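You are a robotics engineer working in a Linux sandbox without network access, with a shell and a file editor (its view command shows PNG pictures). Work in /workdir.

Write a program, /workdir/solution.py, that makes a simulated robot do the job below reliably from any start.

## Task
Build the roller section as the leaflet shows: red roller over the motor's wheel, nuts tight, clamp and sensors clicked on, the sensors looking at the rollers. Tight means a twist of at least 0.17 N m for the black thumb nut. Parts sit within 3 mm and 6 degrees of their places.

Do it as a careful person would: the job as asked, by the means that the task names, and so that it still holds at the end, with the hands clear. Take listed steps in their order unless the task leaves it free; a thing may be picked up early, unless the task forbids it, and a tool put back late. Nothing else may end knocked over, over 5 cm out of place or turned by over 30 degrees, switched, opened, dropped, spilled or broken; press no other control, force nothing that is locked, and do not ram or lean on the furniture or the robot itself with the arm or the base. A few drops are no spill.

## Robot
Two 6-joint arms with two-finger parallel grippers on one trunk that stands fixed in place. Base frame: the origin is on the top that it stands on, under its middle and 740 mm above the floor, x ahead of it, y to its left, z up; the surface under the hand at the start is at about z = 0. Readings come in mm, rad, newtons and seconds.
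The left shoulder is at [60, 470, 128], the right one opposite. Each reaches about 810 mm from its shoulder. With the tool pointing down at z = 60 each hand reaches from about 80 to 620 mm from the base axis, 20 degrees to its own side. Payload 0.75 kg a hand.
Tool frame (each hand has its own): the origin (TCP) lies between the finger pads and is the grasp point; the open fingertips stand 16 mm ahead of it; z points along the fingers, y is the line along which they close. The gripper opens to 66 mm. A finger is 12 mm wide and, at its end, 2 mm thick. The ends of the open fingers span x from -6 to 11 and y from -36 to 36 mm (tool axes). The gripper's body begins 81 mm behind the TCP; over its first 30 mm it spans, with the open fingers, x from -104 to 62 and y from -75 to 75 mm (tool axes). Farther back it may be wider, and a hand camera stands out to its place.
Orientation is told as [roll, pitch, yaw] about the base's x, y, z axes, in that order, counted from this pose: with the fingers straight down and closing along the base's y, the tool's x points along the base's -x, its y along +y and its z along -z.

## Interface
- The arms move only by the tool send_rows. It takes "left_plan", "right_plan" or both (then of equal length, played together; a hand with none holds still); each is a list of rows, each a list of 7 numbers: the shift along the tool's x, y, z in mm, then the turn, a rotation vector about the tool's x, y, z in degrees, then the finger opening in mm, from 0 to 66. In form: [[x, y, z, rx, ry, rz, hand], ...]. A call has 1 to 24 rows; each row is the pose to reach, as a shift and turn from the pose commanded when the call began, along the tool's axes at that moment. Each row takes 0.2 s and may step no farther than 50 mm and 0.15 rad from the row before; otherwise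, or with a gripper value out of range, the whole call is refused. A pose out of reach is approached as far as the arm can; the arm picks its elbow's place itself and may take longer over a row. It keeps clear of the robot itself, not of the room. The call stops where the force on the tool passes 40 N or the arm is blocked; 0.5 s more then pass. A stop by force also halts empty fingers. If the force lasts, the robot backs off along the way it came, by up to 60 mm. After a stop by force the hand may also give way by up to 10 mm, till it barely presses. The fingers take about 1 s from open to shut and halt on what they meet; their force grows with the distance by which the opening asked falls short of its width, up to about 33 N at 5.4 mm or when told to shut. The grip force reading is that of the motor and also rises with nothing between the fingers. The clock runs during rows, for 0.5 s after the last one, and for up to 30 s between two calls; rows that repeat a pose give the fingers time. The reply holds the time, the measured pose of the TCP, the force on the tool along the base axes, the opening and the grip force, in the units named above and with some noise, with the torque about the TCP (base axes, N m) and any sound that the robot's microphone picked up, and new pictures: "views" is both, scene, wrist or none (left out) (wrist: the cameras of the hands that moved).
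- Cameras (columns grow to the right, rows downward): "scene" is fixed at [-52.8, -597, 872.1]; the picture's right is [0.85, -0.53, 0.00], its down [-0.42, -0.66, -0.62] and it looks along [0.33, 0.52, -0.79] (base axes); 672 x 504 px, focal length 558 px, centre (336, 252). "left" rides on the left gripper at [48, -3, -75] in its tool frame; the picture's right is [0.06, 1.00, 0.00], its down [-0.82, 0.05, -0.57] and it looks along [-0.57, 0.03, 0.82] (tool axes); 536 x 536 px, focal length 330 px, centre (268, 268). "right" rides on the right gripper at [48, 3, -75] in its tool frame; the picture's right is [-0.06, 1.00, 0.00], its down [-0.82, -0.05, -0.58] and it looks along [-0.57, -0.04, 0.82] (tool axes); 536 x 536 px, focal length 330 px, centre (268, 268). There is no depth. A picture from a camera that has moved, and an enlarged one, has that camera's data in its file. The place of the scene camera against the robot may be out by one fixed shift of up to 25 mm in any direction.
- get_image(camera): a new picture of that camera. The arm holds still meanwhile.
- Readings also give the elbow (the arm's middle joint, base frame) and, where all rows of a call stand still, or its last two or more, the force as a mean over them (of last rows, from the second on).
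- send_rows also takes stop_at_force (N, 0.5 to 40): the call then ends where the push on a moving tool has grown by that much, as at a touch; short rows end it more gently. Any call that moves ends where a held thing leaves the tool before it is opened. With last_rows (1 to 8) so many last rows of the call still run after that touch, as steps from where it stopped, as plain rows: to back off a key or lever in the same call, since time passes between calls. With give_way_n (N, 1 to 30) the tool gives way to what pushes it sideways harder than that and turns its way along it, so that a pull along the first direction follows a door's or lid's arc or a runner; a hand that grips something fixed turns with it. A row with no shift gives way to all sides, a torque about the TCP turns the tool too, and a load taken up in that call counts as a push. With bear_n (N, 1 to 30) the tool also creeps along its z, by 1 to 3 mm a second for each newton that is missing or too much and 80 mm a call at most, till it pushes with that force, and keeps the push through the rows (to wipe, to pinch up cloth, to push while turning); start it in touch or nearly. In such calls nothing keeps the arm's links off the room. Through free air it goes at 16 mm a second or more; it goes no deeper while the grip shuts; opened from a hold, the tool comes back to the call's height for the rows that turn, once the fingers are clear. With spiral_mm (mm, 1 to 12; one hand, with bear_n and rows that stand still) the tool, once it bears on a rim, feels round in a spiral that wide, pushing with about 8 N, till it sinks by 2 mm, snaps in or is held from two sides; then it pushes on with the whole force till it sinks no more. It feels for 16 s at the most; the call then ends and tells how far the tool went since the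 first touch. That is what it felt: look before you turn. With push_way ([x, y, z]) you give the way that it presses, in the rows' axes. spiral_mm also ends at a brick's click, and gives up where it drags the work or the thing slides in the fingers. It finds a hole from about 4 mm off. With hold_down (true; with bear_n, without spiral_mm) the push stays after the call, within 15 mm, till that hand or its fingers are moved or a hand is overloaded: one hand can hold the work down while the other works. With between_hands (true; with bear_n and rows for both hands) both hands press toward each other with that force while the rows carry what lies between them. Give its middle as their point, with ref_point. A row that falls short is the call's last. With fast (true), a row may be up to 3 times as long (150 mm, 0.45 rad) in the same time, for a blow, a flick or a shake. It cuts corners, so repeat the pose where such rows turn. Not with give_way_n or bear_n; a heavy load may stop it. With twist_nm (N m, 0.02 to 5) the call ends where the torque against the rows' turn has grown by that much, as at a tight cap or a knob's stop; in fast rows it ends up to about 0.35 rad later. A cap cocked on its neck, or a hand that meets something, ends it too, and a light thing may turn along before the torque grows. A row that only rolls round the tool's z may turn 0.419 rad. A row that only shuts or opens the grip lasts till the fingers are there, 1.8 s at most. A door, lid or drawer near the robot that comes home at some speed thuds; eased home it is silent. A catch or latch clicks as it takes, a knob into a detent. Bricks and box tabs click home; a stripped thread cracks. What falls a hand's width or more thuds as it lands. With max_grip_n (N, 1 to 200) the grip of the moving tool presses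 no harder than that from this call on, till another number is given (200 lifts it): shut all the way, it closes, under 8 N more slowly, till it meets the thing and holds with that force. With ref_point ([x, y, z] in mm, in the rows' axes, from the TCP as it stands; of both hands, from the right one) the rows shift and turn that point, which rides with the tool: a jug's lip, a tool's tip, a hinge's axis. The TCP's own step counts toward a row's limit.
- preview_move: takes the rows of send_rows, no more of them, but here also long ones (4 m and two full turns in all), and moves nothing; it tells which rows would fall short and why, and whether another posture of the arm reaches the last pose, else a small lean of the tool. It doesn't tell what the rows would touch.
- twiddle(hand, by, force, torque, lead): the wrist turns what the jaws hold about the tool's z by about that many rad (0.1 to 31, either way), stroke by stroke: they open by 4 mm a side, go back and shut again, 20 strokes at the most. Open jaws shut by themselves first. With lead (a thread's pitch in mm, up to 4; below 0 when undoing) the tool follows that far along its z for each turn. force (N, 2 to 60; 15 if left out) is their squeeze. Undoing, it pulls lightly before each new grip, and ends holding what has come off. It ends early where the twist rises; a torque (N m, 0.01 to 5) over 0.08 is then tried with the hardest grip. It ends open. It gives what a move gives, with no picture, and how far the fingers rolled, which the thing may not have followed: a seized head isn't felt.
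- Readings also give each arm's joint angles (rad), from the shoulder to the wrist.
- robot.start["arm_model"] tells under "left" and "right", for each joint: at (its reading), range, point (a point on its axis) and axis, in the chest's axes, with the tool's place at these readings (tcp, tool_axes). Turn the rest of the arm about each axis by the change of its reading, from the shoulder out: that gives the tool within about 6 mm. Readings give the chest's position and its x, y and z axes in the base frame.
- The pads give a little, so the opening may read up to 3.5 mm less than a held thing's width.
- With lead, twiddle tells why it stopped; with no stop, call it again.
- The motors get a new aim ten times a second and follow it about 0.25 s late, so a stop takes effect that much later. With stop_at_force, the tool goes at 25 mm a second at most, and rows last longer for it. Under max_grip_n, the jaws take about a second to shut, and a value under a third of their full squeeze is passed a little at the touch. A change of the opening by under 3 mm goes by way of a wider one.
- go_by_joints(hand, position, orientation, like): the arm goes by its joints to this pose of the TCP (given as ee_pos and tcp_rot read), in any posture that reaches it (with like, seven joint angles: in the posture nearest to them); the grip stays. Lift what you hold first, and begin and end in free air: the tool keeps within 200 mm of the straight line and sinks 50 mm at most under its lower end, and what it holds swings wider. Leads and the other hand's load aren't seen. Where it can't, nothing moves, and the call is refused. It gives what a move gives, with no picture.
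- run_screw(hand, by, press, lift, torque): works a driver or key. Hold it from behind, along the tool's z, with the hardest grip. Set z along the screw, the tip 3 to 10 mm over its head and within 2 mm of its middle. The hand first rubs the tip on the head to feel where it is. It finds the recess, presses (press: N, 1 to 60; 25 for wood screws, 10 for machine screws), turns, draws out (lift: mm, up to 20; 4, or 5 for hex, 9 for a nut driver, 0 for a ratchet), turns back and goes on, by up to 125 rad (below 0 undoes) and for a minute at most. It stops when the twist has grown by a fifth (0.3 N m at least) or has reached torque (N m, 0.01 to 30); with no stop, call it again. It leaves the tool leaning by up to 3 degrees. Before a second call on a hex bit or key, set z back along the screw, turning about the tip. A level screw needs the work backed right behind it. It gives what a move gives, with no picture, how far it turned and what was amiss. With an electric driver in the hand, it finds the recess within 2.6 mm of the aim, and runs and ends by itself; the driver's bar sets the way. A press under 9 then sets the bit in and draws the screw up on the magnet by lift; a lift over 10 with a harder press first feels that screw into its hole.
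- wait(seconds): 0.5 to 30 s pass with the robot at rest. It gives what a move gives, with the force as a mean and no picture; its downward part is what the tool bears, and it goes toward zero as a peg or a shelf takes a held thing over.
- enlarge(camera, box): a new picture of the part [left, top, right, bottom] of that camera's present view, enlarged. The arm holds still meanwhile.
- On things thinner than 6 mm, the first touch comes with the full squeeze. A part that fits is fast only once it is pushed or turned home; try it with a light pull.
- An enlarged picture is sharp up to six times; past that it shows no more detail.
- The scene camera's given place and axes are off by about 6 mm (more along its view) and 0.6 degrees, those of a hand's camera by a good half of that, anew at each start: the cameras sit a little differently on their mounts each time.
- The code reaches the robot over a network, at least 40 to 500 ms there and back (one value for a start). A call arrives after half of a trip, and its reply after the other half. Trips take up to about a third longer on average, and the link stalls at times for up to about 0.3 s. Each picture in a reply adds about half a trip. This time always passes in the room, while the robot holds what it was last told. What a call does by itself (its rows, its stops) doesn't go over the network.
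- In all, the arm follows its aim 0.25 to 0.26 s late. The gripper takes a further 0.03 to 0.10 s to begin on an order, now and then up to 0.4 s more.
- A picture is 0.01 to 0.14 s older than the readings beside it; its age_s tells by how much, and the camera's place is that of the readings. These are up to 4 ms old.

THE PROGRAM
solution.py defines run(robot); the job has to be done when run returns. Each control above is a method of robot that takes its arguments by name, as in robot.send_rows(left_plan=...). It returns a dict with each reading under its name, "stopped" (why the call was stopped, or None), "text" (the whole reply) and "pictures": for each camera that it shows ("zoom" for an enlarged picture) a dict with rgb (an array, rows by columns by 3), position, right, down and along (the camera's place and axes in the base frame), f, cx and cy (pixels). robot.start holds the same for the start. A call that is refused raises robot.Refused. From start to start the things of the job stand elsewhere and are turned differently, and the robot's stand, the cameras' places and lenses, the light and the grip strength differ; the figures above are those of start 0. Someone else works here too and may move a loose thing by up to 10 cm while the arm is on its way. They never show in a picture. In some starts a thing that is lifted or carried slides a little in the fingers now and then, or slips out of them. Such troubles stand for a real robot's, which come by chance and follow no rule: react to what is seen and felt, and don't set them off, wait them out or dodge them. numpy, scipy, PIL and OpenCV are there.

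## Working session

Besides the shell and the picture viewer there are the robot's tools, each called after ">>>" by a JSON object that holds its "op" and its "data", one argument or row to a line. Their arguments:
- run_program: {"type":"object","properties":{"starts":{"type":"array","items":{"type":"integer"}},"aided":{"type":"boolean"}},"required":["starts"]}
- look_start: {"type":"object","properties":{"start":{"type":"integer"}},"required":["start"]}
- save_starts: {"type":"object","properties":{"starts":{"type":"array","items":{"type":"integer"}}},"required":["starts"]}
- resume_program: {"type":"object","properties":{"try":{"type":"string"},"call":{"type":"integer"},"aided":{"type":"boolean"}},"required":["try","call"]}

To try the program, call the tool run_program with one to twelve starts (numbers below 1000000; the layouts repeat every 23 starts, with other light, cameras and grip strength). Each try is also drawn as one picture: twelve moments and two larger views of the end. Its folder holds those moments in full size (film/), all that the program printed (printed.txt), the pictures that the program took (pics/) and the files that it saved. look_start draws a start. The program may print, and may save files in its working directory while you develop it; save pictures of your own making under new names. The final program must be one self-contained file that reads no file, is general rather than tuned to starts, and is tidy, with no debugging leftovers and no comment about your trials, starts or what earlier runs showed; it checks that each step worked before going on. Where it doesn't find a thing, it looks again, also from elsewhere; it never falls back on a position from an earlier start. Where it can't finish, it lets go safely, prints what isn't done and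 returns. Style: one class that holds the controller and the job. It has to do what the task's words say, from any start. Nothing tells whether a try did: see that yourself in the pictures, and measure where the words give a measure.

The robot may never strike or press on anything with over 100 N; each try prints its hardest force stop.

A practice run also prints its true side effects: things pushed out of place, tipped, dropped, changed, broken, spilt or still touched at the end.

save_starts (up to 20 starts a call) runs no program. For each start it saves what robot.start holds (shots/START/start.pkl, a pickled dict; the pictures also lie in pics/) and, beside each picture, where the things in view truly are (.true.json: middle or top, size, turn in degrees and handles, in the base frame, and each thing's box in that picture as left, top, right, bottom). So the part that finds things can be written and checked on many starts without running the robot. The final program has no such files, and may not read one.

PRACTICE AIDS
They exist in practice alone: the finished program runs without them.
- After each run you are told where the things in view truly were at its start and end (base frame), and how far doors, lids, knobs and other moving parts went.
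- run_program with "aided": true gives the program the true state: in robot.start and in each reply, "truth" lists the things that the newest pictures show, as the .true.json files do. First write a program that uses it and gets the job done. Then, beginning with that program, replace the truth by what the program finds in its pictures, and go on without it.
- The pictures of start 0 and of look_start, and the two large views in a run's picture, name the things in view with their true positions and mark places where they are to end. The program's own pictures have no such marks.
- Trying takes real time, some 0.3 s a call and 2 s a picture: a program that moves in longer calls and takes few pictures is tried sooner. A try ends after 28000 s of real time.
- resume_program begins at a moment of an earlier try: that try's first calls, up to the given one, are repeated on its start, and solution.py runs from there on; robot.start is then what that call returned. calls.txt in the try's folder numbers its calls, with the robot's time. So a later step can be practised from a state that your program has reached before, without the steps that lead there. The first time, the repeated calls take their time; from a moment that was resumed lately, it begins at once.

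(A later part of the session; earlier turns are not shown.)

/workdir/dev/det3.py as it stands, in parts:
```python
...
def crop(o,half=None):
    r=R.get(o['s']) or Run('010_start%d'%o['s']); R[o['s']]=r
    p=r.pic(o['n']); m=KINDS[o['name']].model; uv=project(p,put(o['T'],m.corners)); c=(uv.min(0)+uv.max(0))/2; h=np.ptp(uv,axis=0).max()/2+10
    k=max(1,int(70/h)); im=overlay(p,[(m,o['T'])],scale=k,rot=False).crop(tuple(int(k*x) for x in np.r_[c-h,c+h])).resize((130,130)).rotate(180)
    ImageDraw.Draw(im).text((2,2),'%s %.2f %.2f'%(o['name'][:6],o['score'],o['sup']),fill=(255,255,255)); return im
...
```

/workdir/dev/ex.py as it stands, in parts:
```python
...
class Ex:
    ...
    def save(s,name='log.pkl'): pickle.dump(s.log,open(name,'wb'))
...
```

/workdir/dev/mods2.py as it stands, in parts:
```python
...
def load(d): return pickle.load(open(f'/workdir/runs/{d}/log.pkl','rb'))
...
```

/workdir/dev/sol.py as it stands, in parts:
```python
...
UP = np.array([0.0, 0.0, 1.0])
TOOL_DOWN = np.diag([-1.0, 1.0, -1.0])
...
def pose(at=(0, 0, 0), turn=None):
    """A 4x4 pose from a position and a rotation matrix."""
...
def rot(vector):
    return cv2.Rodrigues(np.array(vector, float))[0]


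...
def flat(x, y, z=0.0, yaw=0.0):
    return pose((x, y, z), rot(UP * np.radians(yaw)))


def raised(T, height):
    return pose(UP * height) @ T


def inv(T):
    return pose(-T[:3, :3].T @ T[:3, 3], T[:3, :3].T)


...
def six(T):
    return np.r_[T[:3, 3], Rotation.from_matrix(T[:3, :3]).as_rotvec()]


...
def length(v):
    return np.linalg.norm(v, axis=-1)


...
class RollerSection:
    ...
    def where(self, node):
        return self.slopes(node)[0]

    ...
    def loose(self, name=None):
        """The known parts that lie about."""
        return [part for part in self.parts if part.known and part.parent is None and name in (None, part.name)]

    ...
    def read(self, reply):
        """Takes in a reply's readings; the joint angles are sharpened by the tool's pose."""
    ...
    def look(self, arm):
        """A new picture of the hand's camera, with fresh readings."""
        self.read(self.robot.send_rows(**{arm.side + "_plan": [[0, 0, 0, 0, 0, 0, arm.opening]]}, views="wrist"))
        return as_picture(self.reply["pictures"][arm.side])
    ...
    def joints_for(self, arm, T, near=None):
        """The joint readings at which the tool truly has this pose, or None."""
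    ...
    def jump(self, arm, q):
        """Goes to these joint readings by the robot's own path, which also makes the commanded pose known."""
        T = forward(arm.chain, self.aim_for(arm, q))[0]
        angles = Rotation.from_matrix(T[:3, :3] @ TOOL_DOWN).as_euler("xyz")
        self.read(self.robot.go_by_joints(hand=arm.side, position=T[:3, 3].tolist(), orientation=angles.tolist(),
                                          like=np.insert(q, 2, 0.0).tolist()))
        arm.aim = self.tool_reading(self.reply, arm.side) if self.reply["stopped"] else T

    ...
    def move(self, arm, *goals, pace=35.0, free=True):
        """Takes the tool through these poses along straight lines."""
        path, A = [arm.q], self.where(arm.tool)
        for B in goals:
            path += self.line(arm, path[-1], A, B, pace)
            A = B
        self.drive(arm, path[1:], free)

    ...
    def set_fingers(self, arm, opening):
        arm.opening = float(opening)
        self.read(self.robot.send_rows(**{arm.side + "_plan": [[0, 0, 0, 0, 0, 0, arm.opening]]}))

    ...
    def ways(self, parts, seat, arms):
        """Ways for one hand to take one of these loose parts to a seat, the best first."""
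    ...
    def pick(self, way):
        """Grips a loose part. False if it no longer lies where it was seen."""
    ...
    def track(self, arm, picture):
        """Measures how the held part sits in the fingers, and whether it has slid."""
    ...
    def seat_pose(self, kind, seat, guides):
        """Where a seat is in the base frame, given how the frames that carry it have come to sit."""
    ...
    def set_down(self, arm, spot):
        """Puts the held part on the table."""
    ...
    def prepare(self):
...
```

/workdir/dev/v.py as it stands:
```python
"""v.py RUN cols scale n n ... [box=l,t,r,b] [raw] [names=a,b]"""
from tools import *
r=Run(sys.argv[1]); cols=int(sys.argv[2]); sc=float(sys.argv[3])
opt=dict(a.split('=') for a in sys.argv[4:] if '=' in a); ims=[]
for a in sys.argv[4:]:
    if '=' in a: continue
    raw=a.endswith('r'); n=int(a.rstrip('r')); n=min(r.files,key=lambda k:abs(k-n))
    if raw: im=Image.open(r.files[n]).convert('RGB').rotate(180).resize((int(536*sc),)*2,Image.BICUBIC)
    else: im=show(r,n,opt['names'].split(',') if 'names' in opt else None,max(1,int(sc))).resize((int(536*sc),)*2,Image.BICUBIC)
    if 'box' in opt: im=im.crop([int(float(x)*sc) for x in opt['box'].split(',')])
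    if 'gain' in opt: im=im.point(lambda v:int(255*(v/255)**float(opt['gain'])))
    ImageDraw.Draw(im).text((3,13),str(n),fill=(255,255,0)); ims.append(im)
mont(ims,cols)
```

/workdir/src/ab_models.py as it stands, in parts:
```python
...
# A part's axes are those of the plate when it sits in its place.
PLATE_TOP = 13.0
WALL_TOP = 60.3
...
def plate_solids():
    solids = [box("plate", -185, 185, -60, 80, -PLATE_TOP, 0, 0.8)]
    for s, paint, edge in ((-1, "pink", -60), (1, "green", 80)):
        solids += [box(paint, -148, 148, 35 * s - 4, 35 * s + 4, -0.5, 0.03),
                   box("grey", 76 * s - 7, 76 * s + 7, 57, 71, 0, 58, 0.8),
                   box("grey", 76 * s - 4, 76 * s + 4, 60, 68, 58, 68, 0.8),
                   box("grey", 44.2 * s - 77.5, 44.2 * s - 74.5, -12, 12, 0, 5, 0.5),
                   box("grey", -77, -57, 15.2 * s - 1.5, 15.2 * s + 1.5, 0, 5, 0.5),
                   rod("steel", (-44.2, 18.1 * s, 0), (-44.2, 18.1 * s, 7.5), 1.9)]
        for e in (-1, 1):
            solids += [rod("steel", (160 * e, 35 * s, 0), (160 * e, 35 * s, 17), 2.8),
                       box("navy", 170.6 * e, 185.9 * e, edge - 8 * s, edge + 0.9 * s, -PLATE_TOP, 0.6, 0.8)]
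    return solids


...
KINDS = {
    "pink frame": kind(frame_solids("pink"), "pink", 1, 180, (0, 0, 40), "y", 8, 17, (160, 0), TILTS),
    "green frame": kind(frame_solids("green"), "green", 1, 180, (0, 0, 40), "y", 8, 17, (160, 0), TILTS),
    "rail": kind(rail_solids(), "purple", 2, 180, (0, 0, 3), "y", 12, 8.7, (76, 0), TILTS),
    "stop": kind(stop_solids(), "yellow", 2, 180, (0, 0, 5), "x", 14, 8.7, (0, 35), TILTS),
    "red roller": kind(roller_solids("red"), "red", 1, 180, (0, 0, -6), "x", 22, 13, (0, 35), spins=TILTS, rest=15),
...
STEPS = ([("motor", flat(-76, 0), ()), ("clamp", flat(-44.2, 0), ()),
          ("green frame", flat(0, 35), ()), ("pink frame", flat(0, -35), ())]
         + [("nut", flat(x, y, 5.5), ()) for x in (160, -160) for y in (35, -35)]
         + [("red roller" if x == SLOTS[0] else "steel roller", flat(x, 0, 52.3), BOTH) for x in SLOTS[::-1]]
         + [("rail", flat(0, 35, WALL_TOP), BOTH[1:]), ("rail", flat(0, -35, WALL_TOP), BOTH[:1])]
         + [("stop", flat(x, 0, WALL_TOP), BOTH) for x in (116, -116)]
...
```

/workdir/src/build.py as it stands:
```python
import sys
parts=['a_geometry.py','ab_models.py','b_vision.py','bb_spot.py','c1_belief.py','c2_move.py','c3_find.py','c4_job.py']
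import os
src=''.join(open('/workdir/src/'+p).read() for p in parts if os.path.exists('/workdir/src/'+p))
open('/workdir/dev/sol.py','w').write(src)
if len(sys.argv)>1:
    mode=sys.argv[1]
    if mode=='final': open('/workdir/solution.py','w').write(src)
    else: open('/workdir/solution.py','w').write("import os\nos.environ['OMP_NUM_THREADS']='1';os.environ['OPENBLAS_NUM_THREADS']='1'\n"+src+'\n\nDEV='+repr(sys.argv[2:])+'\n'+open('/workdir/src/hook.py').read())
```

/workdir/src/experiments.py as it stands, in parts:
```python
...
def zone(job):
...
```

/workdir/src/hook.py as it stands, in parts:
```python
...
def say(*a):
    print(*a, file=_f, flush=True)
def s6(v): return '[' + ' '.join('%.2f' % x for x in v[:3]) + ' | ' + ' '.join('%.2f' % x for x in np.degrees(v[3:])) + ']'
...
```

View /tmp/a.png

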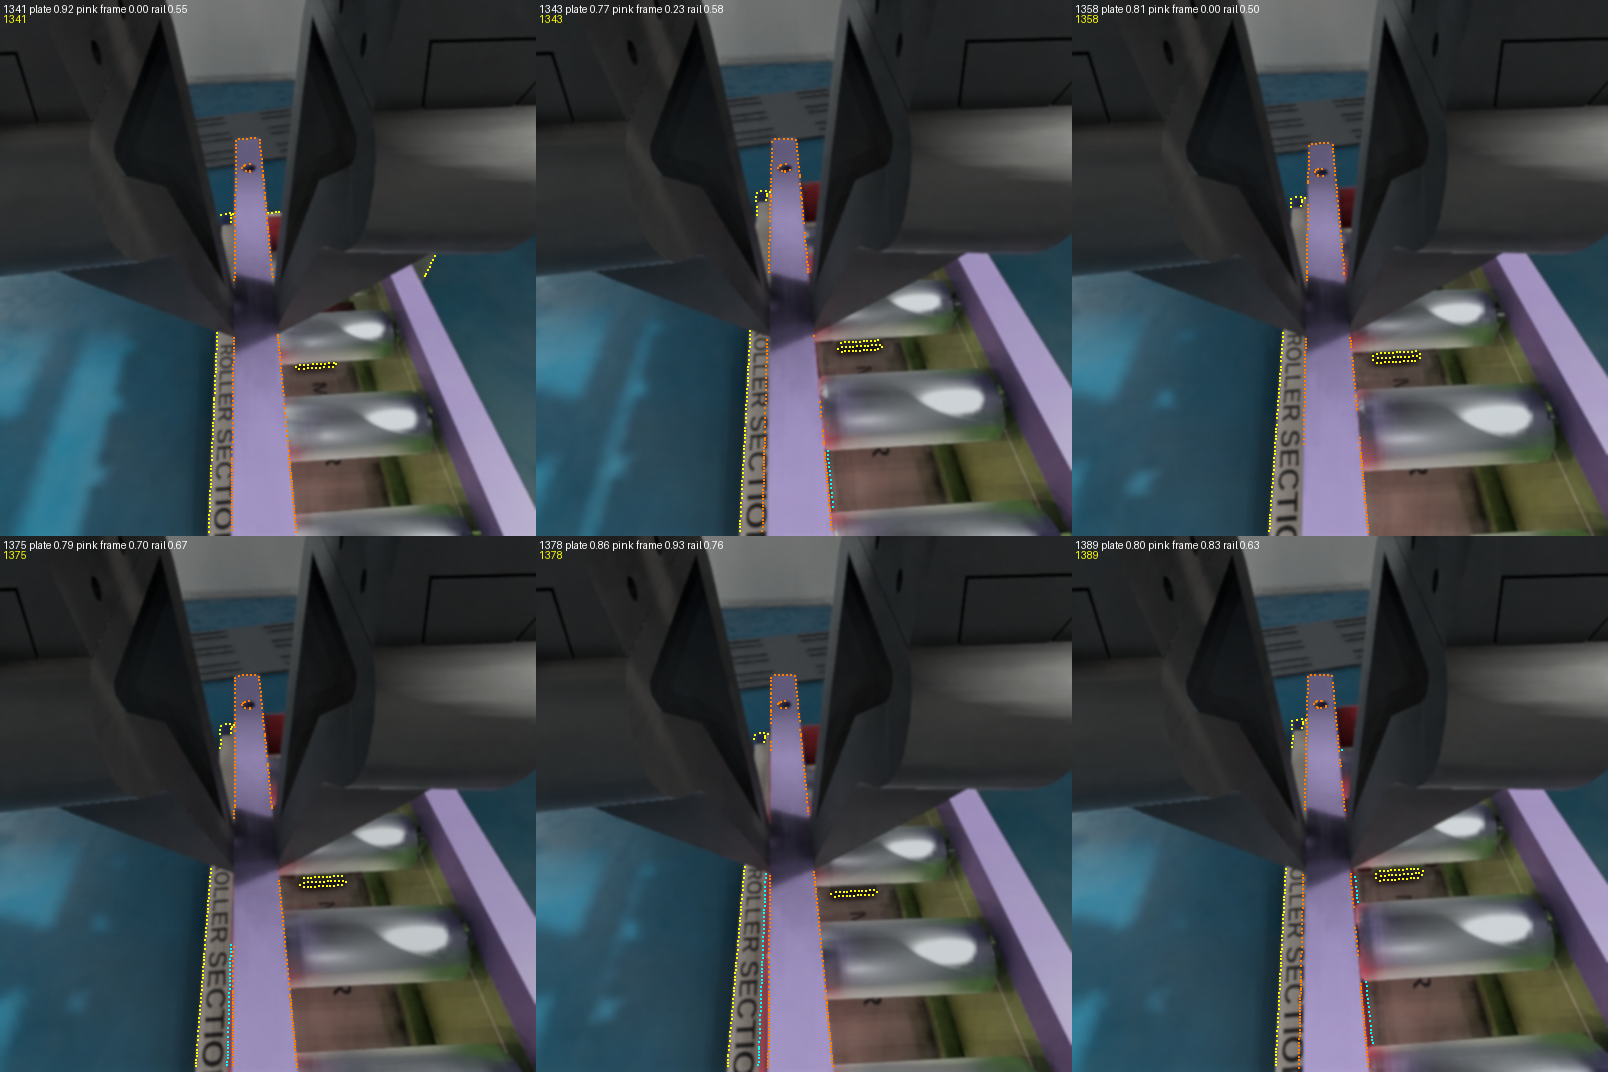

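```bash
cd /workdir/dev; cat > t43.py <<'E'
from tools import *
import re,collections
for n in sys.argv[1:]:
    L=pickle.load(open('/workdir/runs/%s/log.pkl'%n,'rb')); M=L['meas']
    W=[(k,m) for k,m in enumerate(M) if m['wide']]
    print(n,len(W),'wide;',collections.Counter(m['name'] for k,m in W if m['taken']))
    for k,m in W:
        if m['taken'] and not (n.endswith('11') and m['name']=='rail'):
            v=six(inv(m['guess'])@m['T']); print('   ',m['n'],m['name'],'firm %.2f slid %.2f'%(M[k-1]['support'],m['support']),v[:3],np.degrees(v[3:]))
    t=open('/workdir/runs/%s/dev.txt'%n).read()
    print('   servo calls',np.bincount([int(x) for x in re.findall(r'servo (\d+) calls',t)]))
E
python t43.py 017_start0 017_start3 017_start11 017_start12 | cut -c1-130 | head -90
```

```text
017_start0 85 wide; Counter({'nut': 5, 'steel roller': 4, 'green frame': 3, 'pink frame': 2, 'motor': 1, 'rail': 1})
    [137] motor firm 0.20 slid 0.69 [ 1.19 -0.13 -0.65] [-0.19 -3.8   0.24]
    [211] green frame firm 0.69 slid 0.84 [ 1.57  0.39 -3.09] [ 0.25 -1.23 -0.03]
    [222] green frame firm 0.71 slid 0.78 [-1.62 -0.63 -1.3 ] [-0.66  0.76  0.08]
    [236] green frame firm 0.79 slid 0.87 [-0.87 -0.55 -1.25] [-0.7   1.15 -0.03]
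    [253] pink frame firm 0.89 slid 0.93 [ 3.46 -0.05 -2.94] [-0.   -1.02  0.09]
    [270] pink frame firm 0.83 slid 0.88 [-2.81  0.29  2.48] [ 0.22  0.79 -0.02]
    [299] nut firm 0.60 slid 0.62 [0.38 0.09 1.25] [ 2.19  1.69 -0.55]
    [461] nut firm 0.68 slid 0.80 [-1.55 -0.16 -2.06] [-3.32  1.83  1.67]
    [474] nut firm 0.62 slid 0.64 [ 0.19 -0.39  1.31] [ 1.29  2.69 -1.92]
    [657] nut firm 0.77 slid 0.86 [-0.26 -0.42  0.88] [-2.73 -1.05 -0.18]
    [847] nut firm 0.62 slid 0.63 [-0.42 -0.11  1.86] [ 0.33 -3.7   0.27]
    [1051] steel roller firm 0.65 slid 0.71 [-0.02  0.   -0.05] [ 0.97  0.02 -0.01]
    [1078] steel roller firm 0.68 slid 0.71 [-0.06 -0.21  0.43] [ 0.37 -0.01 -0.11]
    [1109] steel roller firm 0.61 slid 0.67 [ 0.04 -0.44  1.07] [ 0.28 -0.05 -0.06]
    [1133] steel roller firm 0.71 slid 0.72 [ 0.05 -0.64  1.28] [-0.3  -0.05  0.01]
    [1181] rail firm 0.86 slid 0.90 [ 0.47 -0.02 -0.27] [-0.17 -0.56 -0.05]
   servo calls [13  9  7  7  3  1  1  3  1  1  0  0  0  0  2]
017_start3 165 wide; Counter({'motor': 13, 'nut': 4, 'rail': 4, 'green frame': 1, 'pink frame': 1, 'red roller': 1})
    [147] motor firm 0.31 slid 0.75 [ 0.53 -0.01 -0.12] [ 0.26 -2.22  0.1 ]
    [167] motor firm 0.70 slid 0.75 [-0.22 -0.23  0.09] [-0.57  1.08  0.21]
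    [239] motor firm 0.84 slid 0.87 [ 0.2   0.4  -0.07] [ 0.78 -0.74 -0.04]
    [265] motor firm 0.30 slid 0.74 [ 0.87 -0.19 -0.47] [-0.23 -2.95 -0.06]
    [273] motor firm 0.66 slid 0.77 [ 0.05  0.28 -0.25] [ 1.   -0.09 -0.  ]
    [281] motor firm 0.70 slid 0.76 [-0.23  0.07  0.21] [0.32 0.99 0.04]
    [285] motor firm 0.74 slid 0.76 [-0.33  0.12  0.41] [ 0.04  0.75 -0.02]
    [310] motor firm 0.28 slid 0.77 [ 1.02  0.05 -0.47] [ 0.14 -3.55 -0.02]
    [320] motor firm 0.58 slid 0.75 [ 0.67  0.02 -0.45] [ 0.15 -1.95  0.06]
    [347] motor firm 0.73 slid 0.75 [-0.32 -0.08  0.31] [-0.22  0.94  0.01]
    [351] motor firm 0.76 slid 0.78 [-0.29 -0.04  0.19] [-0.15  0.89 -0.02]
    [370] motor firm 0.33 slid 0.75 [ 0.9   0.01 -0.48] [ 0.13 -2.92  0.02]
    [517] motor firm 0.28 slid 0.75 [ 1.01  0.1  -0.55] [ 0.61 -3.43 -0.1 ]
    [618] green frame firm 0.77 slid 0.90 [-0.26 -0.22  0.07] [-0.26  0.34 -0.17]
    [652] pink frame firm 0.77 slid 0.82 [-0.53 -0.07 -0.25] [-0.11  0.91  0.13]
    [722] nut firm 0.69 slid 0.69 [0.23 0.39 0.56] [ 3.35  1.3  -0.41]
    [883] nut firm 0.81 slid 0.81 [ 0.16 -0.33  0.86] [-2.37  2.5   0.45]
    [1075] nut firm 0.42 slid 0.74 [-0.13 -0.28 -3.32] [-0.92 -2.57  0.07]
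    [1086] nut firm 0.71 slid 0.72 [ 0.1  -0.1   1.43] [ 0.17 -2.33  0.68]
    [2231] red roller firm 0.88 slid 0.90 [-0.03  0.02 -0.38] [ 1.23  0.05 -0.15]
    [2262] rail firm 0.87 slid 0.96 [ 0.82 -0.09 -0.38] [-0.1  -0.64 -0.01]
    [2369] rail firm 0.70 slid 0.76 [ 0.37 -0.01  0.23] [-0.05  0.68 -0.03]
    [2375] rail firm 0.71 slid 0.77 [-0.33  0.04  0.  ] [0.19 0.72 0.1 ]
    [2387] rail firm 0.72 slid 0.78 [ 0.52 -0.07  0.17] [-0.4  -0.59 -0.03]
   servo calls [11 20 11  5  3  8  6  3  3  2  7  3  4  1  5]
017_start11 197 wide; Counter({'rail': 39, 'motor': 8, 'green frame': 4, 'nut': 2, 'steel roller': 2, 'pink frame': 1})
    [95] motor firm 0.70 slid 0.71 [ 0.72  0.43 -0.77] [-0.01 -0.8  -0.58]
    [103] motor firm 0.71 slid 0.74 [-1.04 -0.57  1.24] [0.32 0.53 0.54]
    [156] motor firm 0.45 slid 0.70 [ 0.92  0.01 -0.48] [-0.03 -3.15 -0.05]
    [203] motor firm 0.68 slid 0.73 [-0.47  0.1   0.49] [ 0.75  0.13 -0.03]
    [209] motor firm 0.67 slid 0.74 [ 0.6   0.21 -0.66] [-0.08 -0.27 -0.13]
    [226] motor firm 0.27 slid 0.73 [ 0.97 -0.35 -0.52] [-0.48 -3.04  0.07]
    [234] motor firm 0.70 slid 0.72 [-0.49  0.02  0.52] [0.61 0.4  0.08]
    [265] motor firm 0.72 slid 0.72 [ 0.54  0.15 -0.55] [-0.27 -0.55  0.01]
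    [332] green frame firm 0.87 slid 0.93 [-3.03 -0.07 -2.8 ] [ 0.3   1.33 -0.11]
    [334] green frame firm 0.91 slid 0.92 [-1.94 -0.03 -0.16] [-0.15 -0.55  0.02]
    [350] green frame firm 0.75 slid 0.90 [ 2.57 -0.24  0.87] [-0.39  0.93  0.09]
    [370] green frame firm 0.86 slid 0.92 [0.15 0.02 1.37] [ 0.04 -0.5  -0.  ]
    [409] pink frame firm 0.85 slid 0.91 [-0.09 -0.11 -0.28] [-0.14  0.33  0.02]
    [432] nut firm 0.55 slid 0.55 [-0.78  0.17 -0.31] [ 0.79  3.22 -0.25]
    [781] nut firm 0.65 slid 0.81 [ 0.06 -0.09 -1.19] [-1.22  5.28 -0.49]
    [1173] steel roller firm 0.69 slid 0.73 [-0.26 -1.07  1.88] [-1.07 -0.01 -0.11]
    [1235] steel roller firm 0.69 slid 0.72 [-0.02 -1.06  1.82] [-1.25  0.01 -0.16]
   servo calls [15 23  5 12  7  5  6  2  3  1  3  3  4  1 25]
017_start12 105 wide; Counter({'nut': 5, 'steel roller': 2, 'motor': 1, 'green frame': 1, 'stop': 1})
    [124] motor firm 0.76 slid 0.77 [-0.47 -0.72  0.47] [-1.25  0.8   0.39]
    [262] green frame firm 0.75 slid 0.95 [ 0.29 -0.36  0.14] [-0.43 -0.19 -0.05]
    [329] nut firm 0.68 slid 0.71 [0.23 0.01 1.42] [0.29 1.93 0.24]
    [480] nut firm 0.68 slid 0.68 [0.63 0.01 1.85] [ 0.52  2.46 -0.11]
    [677] nut firm 0.91 slid 0.94 [-0.75 -0.24  2.18] [-0.64 -2.41  0.29]
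    [861] nut firm 0.89 slid 0.90 [-0.87 -0.25  2.3 ] [-0.75 -2.11 -0.36]
    [871] nut firm 0.68 slid 0.69 [0.6  0.04 0.37] [ 0.65 -3.13  0.14]
    [1082] steel roller firm 0.32 slid 0.73 [ 0.13  0.36 -0.52] [20.37 -0.13  2.06]
    [1206] steel roller firm 0.17 slid 0.81 [ 0.12  0.25 -0.29] [25.89 -0.12  0.2 ]
    [1395] stop firm 0.47 slid 0.55 [ 0.1  -0.14  0.52] [ 1.11  0.04 -0.07]
   servo calls [10 10 12  4  4  3  2  2  1  5  2  0  1  2  2]
```

```bash
cd /workdir/dev; awk '/==== step 9 /,/==== step 10/' ../runs/017_start12/dev.txt | cut -c1-150 | head -48; python v.py 017_start12 4 0.75 1073 1077 1080 1082 1197 1201 1204 1206
```

```text
==== step 9 steel roller call 1047
#1047 t=1852 cpu=133 free_hands
#1047 t=1852 cpu=133 fetch steel roller 
#1047 t=1852 cpu=135 pick left steel roller cost 2.02 [212.80 450.69 24.74 | -0.01 -0.01 -10.86]
   pic [1050] l red roller sup 0.79 n 62 move [0.17 1.20 -1.81 | -0.05 -0.01 0.14] sd [0.24 0.74 0.77 | 0.23 0.25 0.18] sw -0.6 
   pic [1050] l steel roller sup 0.74 n 88 move [-0.67 -1.85 -0.50 | 0.01 0.00 0.16] sd [0.08 0.15 0.57 | 0.25 0.25 0.12] sw -0.6 
   pic [1050] l steel roller sup 0.76 n 88 move [0.03 0.09 -0.22 | 0.11 0.00 0.02] sd [0.06 0.10 0.41 | 0.23 0.25 0.09] sw -0.6 
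   pic [1052] l steel roller sup 0.74 n 105 move [0.09 0.21 -0.48 | 0.21 0.00 0.08] sd [0.06 0.10 0.34 | 0.20 0.25 0.09] sw -0.5 
   pic [1054] l steel roller sup 0.63 n 127 move [-0.17 0.06 0.07 | 0.05 -0.01 0.08] sd [0.05 0.11 0.29 | 0.18 0.25 0.09] sw -0.7 
   #1056 servo 2 calls from [-1.22 -0.70 -1.12 | -0.12 0.27 -0.03] to [0.51 -0.16 0.28 | -0.19 -0.49 0.01]
   #1057 fingers 0 -> 20.4 33.1
   pic [1058] l steel roller sup 0.61 n 102 move [-0.25 0.00 0.07 | 0.21 0.00 0.15] sd [0.07 0.10 0.26 | 0.23 0.39 0.13] sw -0.5 
   picked True
#1058 t=1876 cpu=137 insert left  
   pic [1061] l plate sup 0.91 n 120 move [-0.02 -0.25 0.83 | -0.06 0.06 -0.15] sd [0.11 0.08 0.22 | 0.13 0.09 0.05] sw 0.8 
   pic [1061] l pink frame sup 0.93 n 286 move [0.24 -0.09 -0.15 | 0.06 -0.06 0.13] sd [0.17 0.05 0.33 | 0.07 0.16 0.03] sw 0.4 
   pic [1061] l green frame sup 0.62 n 56 move [-0.00 -0.01 0.05 | 0.03 -0.02 0.02] sd [0.11 0.08 0.20 | 0.12 0.08 0.04] sw -0.2 
   pic [1061] l steel roller sup 0.18 n 80 move [-0.28 0.16 -0.09 | 0.42 0.39 -0.05] sd [0.10 0.14 0.34 | 0.64 0.96 0.20] sw -0.5 
   pic [1061] l steel roller sup 0.39 n 89 move [0.81 1.70 -2.59 | 23.04 -0.67 1.43] sd [0.07 0.06 0.31 | 1.01 2.03 0.20] sw -0.9 wide
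  !! insert: the steel roller can't be made out in the fingers
#1061 t=1885 cpu=139 free_hands
#1061 t=1885 cpu=139 set_down left 
   pic [1064] l steel roller sup 0.16 n 102 move [-0.06 0.01 -0.01 | 0.26 0.08 0.03] sd [0.10 0.14 0.35 | 0.53 0.96 0.18] sw 0.1 
   pic [1064] l steel roller sup 0.26 n 102 move [0.95 1.74 -3.74 | 20.47 -0.62 1.99] sd [0.10 0.12 0.61 | 1.08 2.03 0.17] sw -1.4 wide
#1065 t=1898 cpu=140 release left 
   #1066 fingers 32.0 -> 32.5 0.1
#1067 t=1902 cpu=140 fetch steel roller 
#1067 t=1902 cpu=142 pick left steel roller cost 1.99 [215.93 451.04 25.00 | 0.00 0.00 -10.67]
   pic [1069] l red roller sup 0.77 n 66 move [0.07 0.08 -0.48 | -0.09 -0.00 0.14] sd [0.25 0.73 0.76 | 0.23 0.25 0.18] sw -0.4 
   pic [1069] l steel roller sup 0.74 n 86 move [0.08 -0.16 -0.90 | 0.09 0.00 -0.08] sd [0.08 0.14 0.57 | 0.23 0.25 0.13] sw -0.7 
   pic [1069] l steel roller sup 0.74 n 86 move [0.01 0.02 -0.08 | 0.07 0.00 0.01] sd [0.06 0.11 0.42 | 0.22 0.25 0.09] sw -0.6 
   pic [1071] l steel roller sup 0.68 n 105 move [0.11 0.19 -0.23 | 0.12 0.01 0.01] sd [0.06 0.11 0.37 | 0.20 0.25 0.09] sw -0.6 
   pic [1073] l steel roller sup 0.62 n 128 move [0.00 0.22 -0.01 | 0.04 0.00 -0.05] sd [0.05 0.11 0.31 | 0.18 0.25 0.09] sw -0.7 
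   #1077 servo 4 calls from [-0.46 0.51 0.24 | -0.06 0.11 0.31] to [-0.59 -0.00 -0.46 | -0.21 0.09 -0.22]
   #1078 fingers 0 -> 20.6 33.6
   pic [1079] l steel roller sup 0.64 n 103 move [-0.14 -0.02 -0.02 | 0.07 0.00 0.21] sd [0.06 0.11 0.28 | 0.23 0.39 0.12] sw -0.6 
   picked True
#1079 t=1924 cpu=144 insert left  
   pic [1082] l plate sup 0.96 n 84 move [-0.04 -0.16 0.76 | -0.03 0.04 -0.09] sd [0.10 0.08 0.20 | 0.13 0.09 0.08] sw 0.5 
   pic [1082] l pink frame sup 0.94 n 198 move [0.22 -0.04 -0.15 | 0.09 -0.05 0.08] sd [0.14 0.05 0.28 | 0.06 0.14 0.03] sw 0.1 
   pic [1082] l green frame sup 0.68 n 54 move [0.01 -0.00 0.02 | 0.01 -0.01 -0.00] sd [0.10 0.07 0.19 | 0.11 0.08 0.04] sw -0.0 
   pic [1082] l steel roller sup 0.32 n 82 move [0.22 0.28 -0.22 | 1.39 -0.30 -0.53] sd [0.08 0.12 0.37 | 0.48 0.96 0.15] sw -1.3 
   pic [1082] l steel roller sup 0.73 n 90 move [0.13 0.36 -0.52 | 20.37 -0.13 2.06] sd [0.05 0.05 0.25 | 0.41 2.01 0.10] sw -0.7 wide
   held in plate [57.82 0.87 92.98 | 20.50 -0.28 2.77] F [-8.4, 12.5, -4.7] w 20.6
   pic [1084] l plate sup 0.93 n 178 move [0.68 -0.54 0.67 | -0.10 -0.11 -0.06] sd [0.08 0.08 0.19 | 0.12 0.06 0.04] sw 0.0 
   pic [1084] l pink frame sup 0.85 n 163 move [0.08 -0.05 0.32 | -0.22 0.12 0.07] sd [0.12 0.05 0.22 | 0.07 0.12 0.03] sw -0.3 
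   pic [1084] l green frame sup 0.71 n 22 move [-0.01 0.05 0.04 | -0.13 0.01 0.02] sd [0.11 0.08 0.21 | 0.10 0.08 0.04] sw -0.4 
   pic [1084] l steel roller sup 0.68 n 89 move [0.00 -0.02 -0.09 | -0.05 0.01 0.00] sd [0.04 0.04 0.18 | 0.31 2.01 0.07] sw -0.8 
```

View /tmp/a.png

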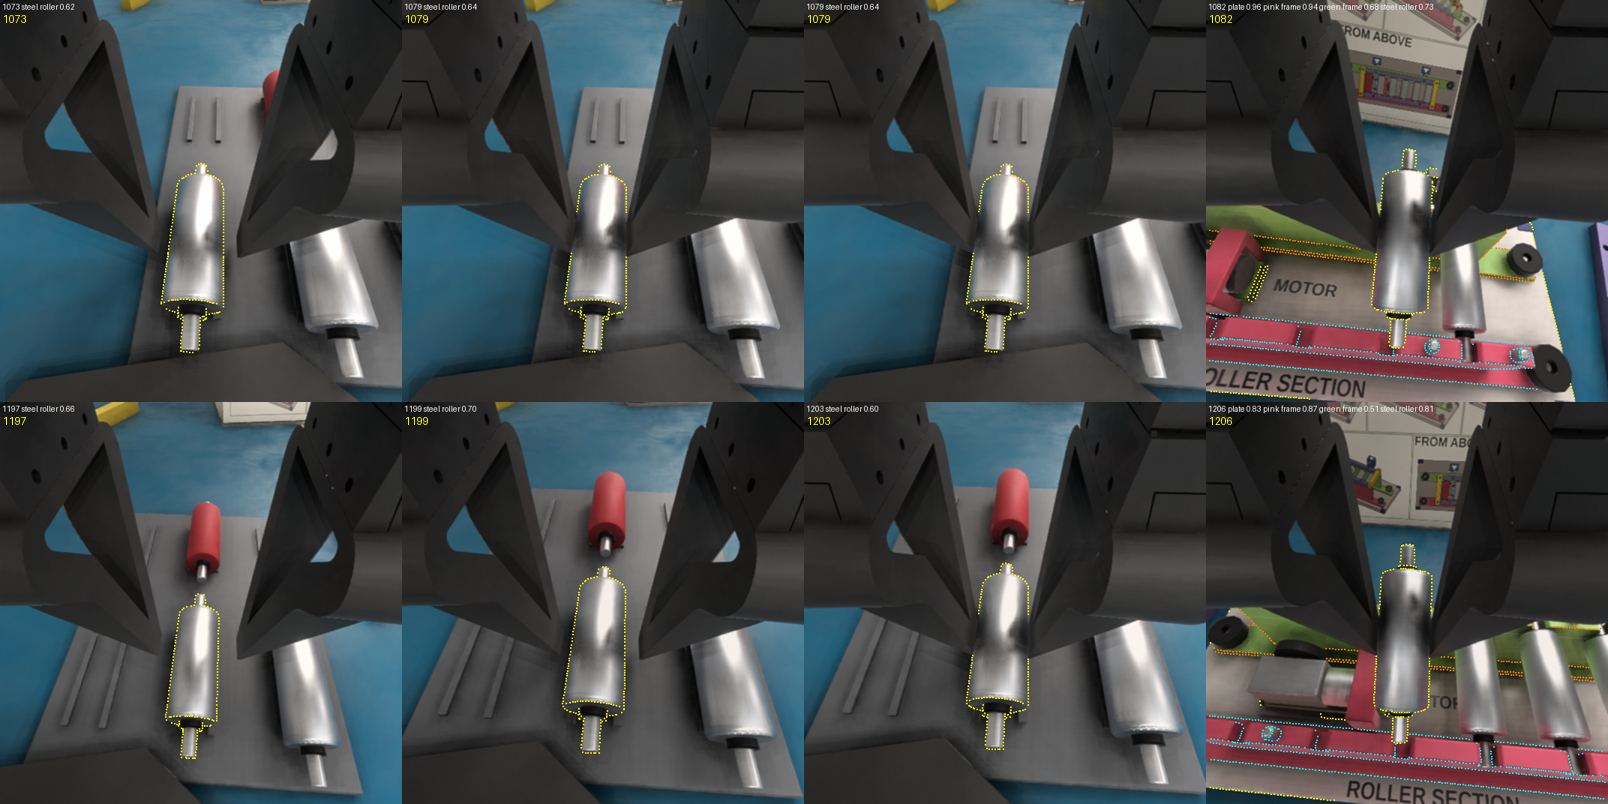

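```bash
cd /workdir/dev; grep "pick left .* roller" ../runs/017_start12/dev.txt; python v.py 017_start12 3 1 1069r 1071r 1073r 1195r 1197r 1199r gain=0.6
```

```text
#1010 t=1777 cpu=124 pick left steel roller cost 1.73 [310.62 433.10 24.24 | -0.01 -0.01 -10.66]
#1047 t=1852 cpu=135 pick left steel roller cost 2.02 [212.80 450.69 24.74 | -0.01 -0.01 -10.86]
#1067 t=1902 cpu=142 pick left steel roller cost 1.99 [215.93 451.04 25.00 | 0.00 0.00 -10.67]
#1140 t=2038 cpu=162 pick left steel roller cost 1.72 [292.34 335.07 24.21 | 0.01 -0.06 -10.65]
#1174 t=2104 cpu=171 pick left steel roller cost 1.73 [203.63 401.59 25.38 | 0.00 -0.03 -10.61]
#1193 t=2149 cpu=177 pick left steel roller cost 1.73 [208.72 400.68 25.00 | 0.00 0.00 -10.93]
#1238 t=2234 cpu=188 pick left steel roller cost 1.67 [194.50 352.65 25.06 | 0.01 0.00 -10.46]
#1269 t=2296 cpu=199 pick left red roller cost 1.49 [302.76 383.47 21.88 | -0.03 -0.28 -10.76]
```

View /tmp/a.png

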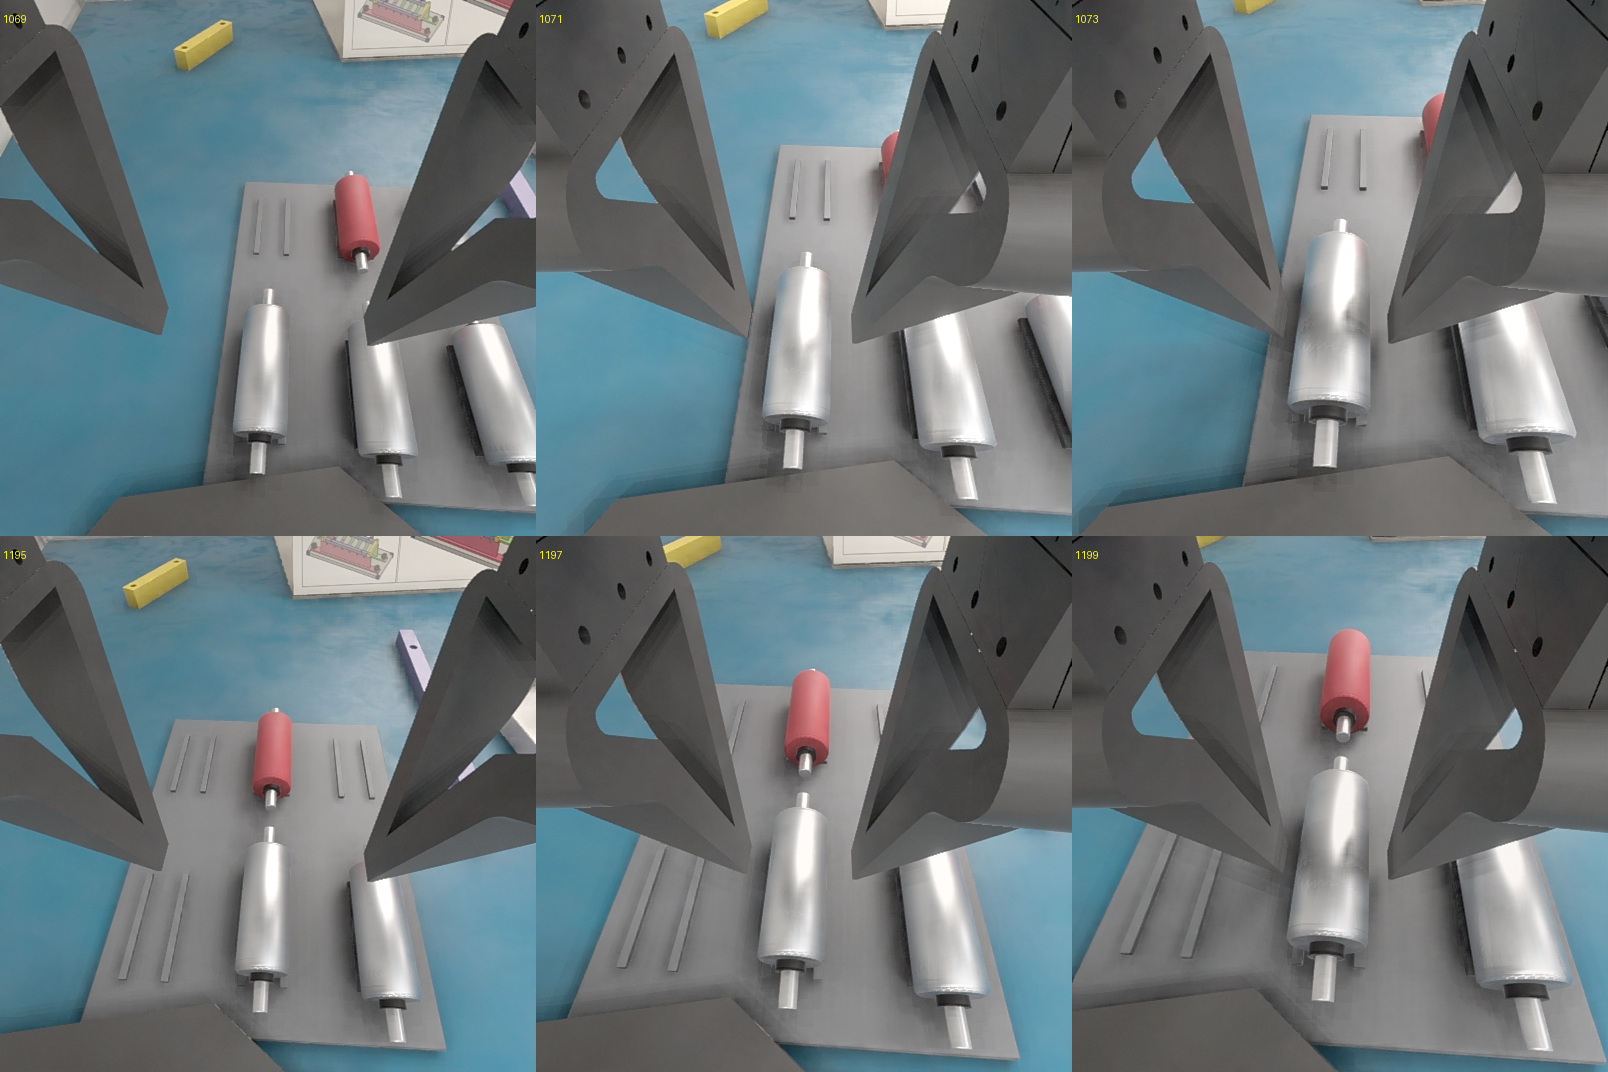

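```bash
cd /workdir/src; python - <<'E'
s=open('ab_models.py').read()
s=s.replace("PLATE_TOP = 13.0","PLATE_TOP = 16.0")
s=s.replace('-60, 80, -PLATE_TOP, 0, 0.8)','-60, 80, -13, 0, 0.8)').replace("edge + 0.9 * s, -PLATE_TOP, 0.6, 0.8)","edge + 0.9 * s, -13, 0.6, 0.8)")
open('ab_models.py','w').write(s)
E
cat >> experiments.py <<'E'
def zone2(job):
    arm = job.arms[1]
    job.jump(arm, job.joints_for(arm, flat(290, -400, 120) @ pose(turn=TOOL_DOWN)))
    row = lambda T, w: [float(v) for v in six(inv(arm.aim) @ T) * np.r_[1, 1, 1, [180 / np.pi] * 3]] + [w]
    base = np.array([60, -470, 0.]); out = []
    rng = np.random.default_rng(0)
    for w in (28., 56.):
      job.set_fingers(arm, w)
      for k in range(130):
            az = rng.uniform(0, 70); yaw = rng.uniform(-100, 100); z = rng.choice([20, 25, 34, 50, 70, 100]); tilt = rng.uniform(0, 32) * (k % 3 > 0); td = rng.uniform(-90, 90)
            u = np.array([np.cos(np.radians(az)), np.sin(np.radians(az)), 0])
            Ts = [pose(base + u * r + UP * z, rot(rot(UP * np.radians(td)) @ np.cross(UP, u) * np.radians(tilt)) @ rot(UP * np.radians(az + yaw)) @ TOOL_DOWN) for r in np.r_[230, np.arange(188, 97, -4)]]
            r = job.robot._r.preview_move(right_plan=[row(T, w) for T in Ts])
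            out.append((w, az, tilt, td, yaw, z, {a: b for a, b in r.items() if a != 'pictures'}, Ts))
    pickle.dump(out, open('zone.pkl', 'wb'))
def lifttest(job):
    job.prepare()
    seat = job.seat_pose(KINDS['steel roller'], STEPS[9][1], [])
    for k in range(2):
        part = sorted(job.loose('steel roller'), key=lambda p: length(p.T[:2, 3] - (60, 470)))[k]
        way = job.ways([part], seat, job.arms)[0]; arm = way.arm
        job.pick(way)
        T0 = job.where(arm.tool)
        for h in (4, 8, 14, 20, 30, 45, 60, 80, 100):
            job.move(arm, raised(T0, h), pace=10)
            job.track(arm, job.look(arm))
            say('h', h, 'roller', s6(six(job.where(part))), 'in tool', s6(six(part.T)), job.reply['left_ft_force'])
        job.read(job.robot.send_rows(left_plan=[[0, 0, 0, 0, 0, 0, 0]], views='scene'))
        job.set_down(arm, part.home)
    zone2(job)
E
python build.py dev lifttest
```

```text
(no output)
```

>>> {"op": "run_program", "data": {
  "starts": [12]
}}

```text
start 12: the program ran to its end; ended at 360 s after 389 calls; force stops 0; side effects: none; picture: runs/019_start12/film.png
truly, at the start (base frame, mm): gear motor middle [127.0, -278.0, 20.0], turned -58.0 degrees; pink side frame middle [472.0, 212.0, 35.0], turned -90.0 degrees; green side frame middle [480.0, -155.0, 35.0], turned -90.0 degrees; red drive roller middle [288.0, 387.0, 15.0], turned -100.0 degrees; steel roller middle [198.0, 453.0, 15.0], turned -100.0 degrees; steel roller middle [189.0, 404.0, 15.0], turned -100.0 degrees; steel roller middle [181.0, 355.0, 15.0], turned -100.0 degrees; steel roller middle [297.0, 436.0, 15.0], turned -100.0 degrees; steel roller middle [279.0, 337.0, 15.0], turned -100.0 degrees; guide rail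 middle [322.0, 265.0, 6.0], turned -9.0 degrees; end stop middle [561.0, 475.0, 9.0], turned -126.0 degrees; guide rail middle [297.0, -200.0, 6.0], turned -15.0 degrees; end stop middle [583.0, -294.0, 9.0], turned -91.0 degrees; motor clamp middle [221.0, -313.0, 18.0], turned -91.0 degrees; black thumb nut middle [396.0, -273.0, 8.0], turned 103.0 degrees; black thumb nut middle [364.0, -333.0, 8.0], turned 103.0 degrees
truly, at the end (base frame, mm): gear motor middle [127.0, -278.0, 20.0], turned -58.0 degrees; pink side frame middle [472.0, 212.0, 35.0], turned -90.0 degrees; green side frame middle [480.0, -155.0, 35.0], turned -90.0 degrees; red drive roller middle [288.0, 387.0, 15.0], turned -100.0 degrees; steel roller middle [201.0, 453.0, 15.0], turned -100.0 degrees; steel roller middle [189.0, 404.0, 15.0], turned -100.0 degrees; steel roller middle [181.0, 355.0, 15.0], turned -100.0 degrees; steel roller middle [297.0, 436.0, 15.0], turned -100.0 degrees; steel roller middle [279.0, 337.0, 15.0], turned -100.0 degrees; guide rail middle [322.0, 265.0, 6.0], turned -9.0 degrees; end stop middle [561.0, 475.0, 9.0], turned -126.0 degrees; guide rail middle [297.0, -200.0, 6.0], turned -15.0 degrees; end stop middle [583.0, -294.0, 9.0], turned -91.0 degrees; motor clamp middle [221.0, -313.0, 18.0], turned -91.0 degrees; black thumb nut middle [396.0, -273.0, 8.0], turned 103.0 degrees; black thumb nut middle [364.0, -333.0, 8.0], turned 103.0 degrees
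```

```bash
cd /workdir/dev; grep -v "pic \[" ../runs/019_start12/dev.txt | grep "^h \|pick\|!!\|^plate\|roller" | cut -c1-190; python - <<'E'
import pickle
Z=pickle.load(open('/workdir/runs/019_start12/zone.pkl','rb'))
print(Z[0][:7]); print(Z[5][:7])
E
```

```text
#59 t=172 cpu=29 pick left steel roller cost 1.01 [212.05 451.33 26.07 | 0.01 -0.02 -10.87]
   picked True
h 4 roller [211.79 452.46 21.14 | 7.55 5.06 -100.59] in tool [3.91 0.07 11.13 | 123.46 -122.96 8.00] [4.2, -1.2, -2.3]
h 8 roller [210.84 452.24 24.55 | 7.66 5.22 -100.59] in tool [3.92 0.06 11.11 | 123.45 -122.96 7.98] [6.9, -0.7, -0.5]
h 14 roller [209.63 453.16 30.19 | 7.51 5.32 -100.55] in tool [3.92 0.05 11.11 | 123.47 -122.97 7.98] [-3.0, 0.5, -0.3]
h 20 roller [209.73 453.11 36.13 | 7.39 5.41 -100.66] in tool [3.92 0.05 11.11 | 123.47 -122.97 7.98] [1.2, -1.8, -4.2]
h 30 roller [208.35 453.12 45.51 | 7.33 5.44 -100.70] in tool [3.92 0.05 11.11 | 123.47 -122.97 7.98] [-2.1, 1.5, -3.4]
h 45 roller [209.46 453.04 61.52 | 7.46 5.35 -100.69] in tool [3.92 0.05 11.11 | 123.47 -122.97 7.98] [4.6, -0.4, 0.4]
h 60 roller [210.20 452.65 75.25 | 7.53 5.28 -100.72] in tool [3.92 0.05 11.11 | 123.47 -122.97 7.98] [4.5, 0.9, -2.3]
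h 80 roller [209.73 452.97 96.65 | 7.32 5.48 -100.47] in tool [3.92 0.05 11.11 | 123.47 -122.97 7.98] [3.2, -1.6, 0.6]
h 100 roller [211.39 453.16 110.31 | 23.68 -13.05 -96.20] in tool [1.47 0.75 17.84 | -115.77 121.70 -31.63] [-2.0, -0.1, -0.2]
#92 t=232 cpu=35 pick left steel roller cost 1.01 [202.85 401.89 26.82 | 0.01 -0.02 -10.67]
   picked True
h 4 roller [200.45 401.79 20.58 | 7.29 5.53 -100.56] in tool [2.30 0.07 9.58 | 123.43 -122.98 8.75] [2.7, -0.6, 0.6]
h 8 roller [200.17 402.32 24.07 | 7.26 5.50 -100.78] in tool [2.30 0.07 9.63 | 123.43 -122.99 8.76] [-2.9, 0.6, 0.8]
h 14 roller [200.19 402.95 30.06 | 7.31 5.53 -100.63] in tool [2.30 0.07 9.62 | 123.42 -123.00 8.76] [0.5, 1.2, 0.6]
h 20 roller [200.53 402.96 34.29 | 9.69 3.06 -100.28] in tool [1.97 0.09 10.21 | 124.48 -124.65 12.17] [2.0, 0.8, -4.9]
h 30 roller [199.45 403.10 44.38 | 20.43 -10.69 -97.74] in tool [1.96 0.02 10.32 | -118.62 121.82 -28.23] [2.7, -0.7, -8.1]
h 45 roller [200.56 402.11 60.23 | 20.74 -11.16 -97.63] in tool [1.96 0.02 10.32 | -118.62 121.82 -28.23] [-2.3, 1.7, -2.5]
h 60 roller [200.45 402.29 75.35 | 20.57 -11.06 -97.72] in tool [1.96 0.02 10.32 | -118.62 121.82 -28.23] [1.3, -1.5, -4.3]
h 80 roller [200.47 402.31 95.70 | 20.53 -11.13 -97.88] in tool [1.96 0.02 10.32 | -118.62 121.82 -28.23] [-0.9, -1.1, 0.4]
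h 100 roller [200.81 401.93 115.20 | 20.55 -10.74 -97.89] in tool [1.96 0.02 10.32 | -118.62 121.82 -28.23] [0.8, -1.0, 1.9]
plate [312.54 36.66 16.01 | -0.00 0.00 -90.83]
red roller True [299.86 383.47 13.54 | -0.09 -0.08 79.10] 
steel roller True [190.75 353.55 16.40 | -0.01 -0.02 79.49] 
steel roller True [201.04 402.18 15.00 | -0.00 -0.00 -100.65] 
steel roller True [212.24 451.13 15.72 | 0.10 -0.13 -101.16] 
steel roller True [289.20 334.57 14.42 | -0.06 -0.06 79.44] 
steel roller False [309.41 434.97 15.00 | 0.00 0.00 75.00] 
(28.0, 44.587318112501805, 0.0, 56.388643056049034, -46.04265724722594, np.int64(25), {'stopped': None, 'text': "right hand would fall short: row 9, 10, 11, 12, 13, 14, 15, 16, 17, 18, 19, 20, 21, 22, 23, 24 (row 9: the arm would meet the robot's body; short by 5.0 mm and 0.0 rad; no clear posture reaches the last pose from here)", 'right hand would fall short': "row 9, 10, 11, 12, 13, 14, 15, 16, 17, 18, 19, 20, 21, 22, 23, 24 (row 9: the arm would meet the robot's body; short by 5.0 mm and 0.0 rad; no clear posture reaches the last pose from here)"})
(28.0, 45.30326581019751, 12.27768173638027, 89.49778844205798, 23.077022296250775, np.int64(20), {'stopped': None, 'text': "right hand would fall short: row 14, 15, 16, 17, 18, 19, 20, 21, 22, 23, 24 (row 14: the arm would meet the robot's body; short by 6.0 mm and 0.0 rad; no clear posture reaches the last pose from here)", 'right hand would fall short': "row 14, 15, 16, 17, 18, 19, 20, 21, 22, 23, 24 (row 14: the arm would meet the robot's body; short by 6.0 mm and 0.0 rad; no clear posture reaches the last pose from here)"})
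```

```bash
cd /workdir/dev; ls ../runs/019_start12/pics | grep "scene.png"; python - <<'E'
from tools import *
fs=sorted(f for f in glob.glob('/workdir/runs/019_start12/pics/*.png'))
sc=[f for f in fs if 'scene' in f]
ims=[Image.open(f).convert('RGB').crop((0,0,300,240)).resize((750,600),Image.BICUBIC).point(lambda v:int(255*(v/255)**0.6)) for f in sc[-2:]]
k=[fs.index(f) for f in sc[-2:]]
row=[Image.open(fs[i]).convert('RGB').rotate(180).resize((375,375)).point(lambda v:int(255*(v/255)**0.6)) for i in (k[0]-2,k[0]-1,k[1]-6,k[1]-5)]
M=Image.new('RGB',(1500,975))
for i,m in enumerate(ims): M.paste(m,(750*i,0))
for i,m in enumerate(row): M.paste(m,(375*i,600))
M.save('/tmp/a.png')
E
```

```text
000_scene.png
114_scene.png
152_scene.png
```

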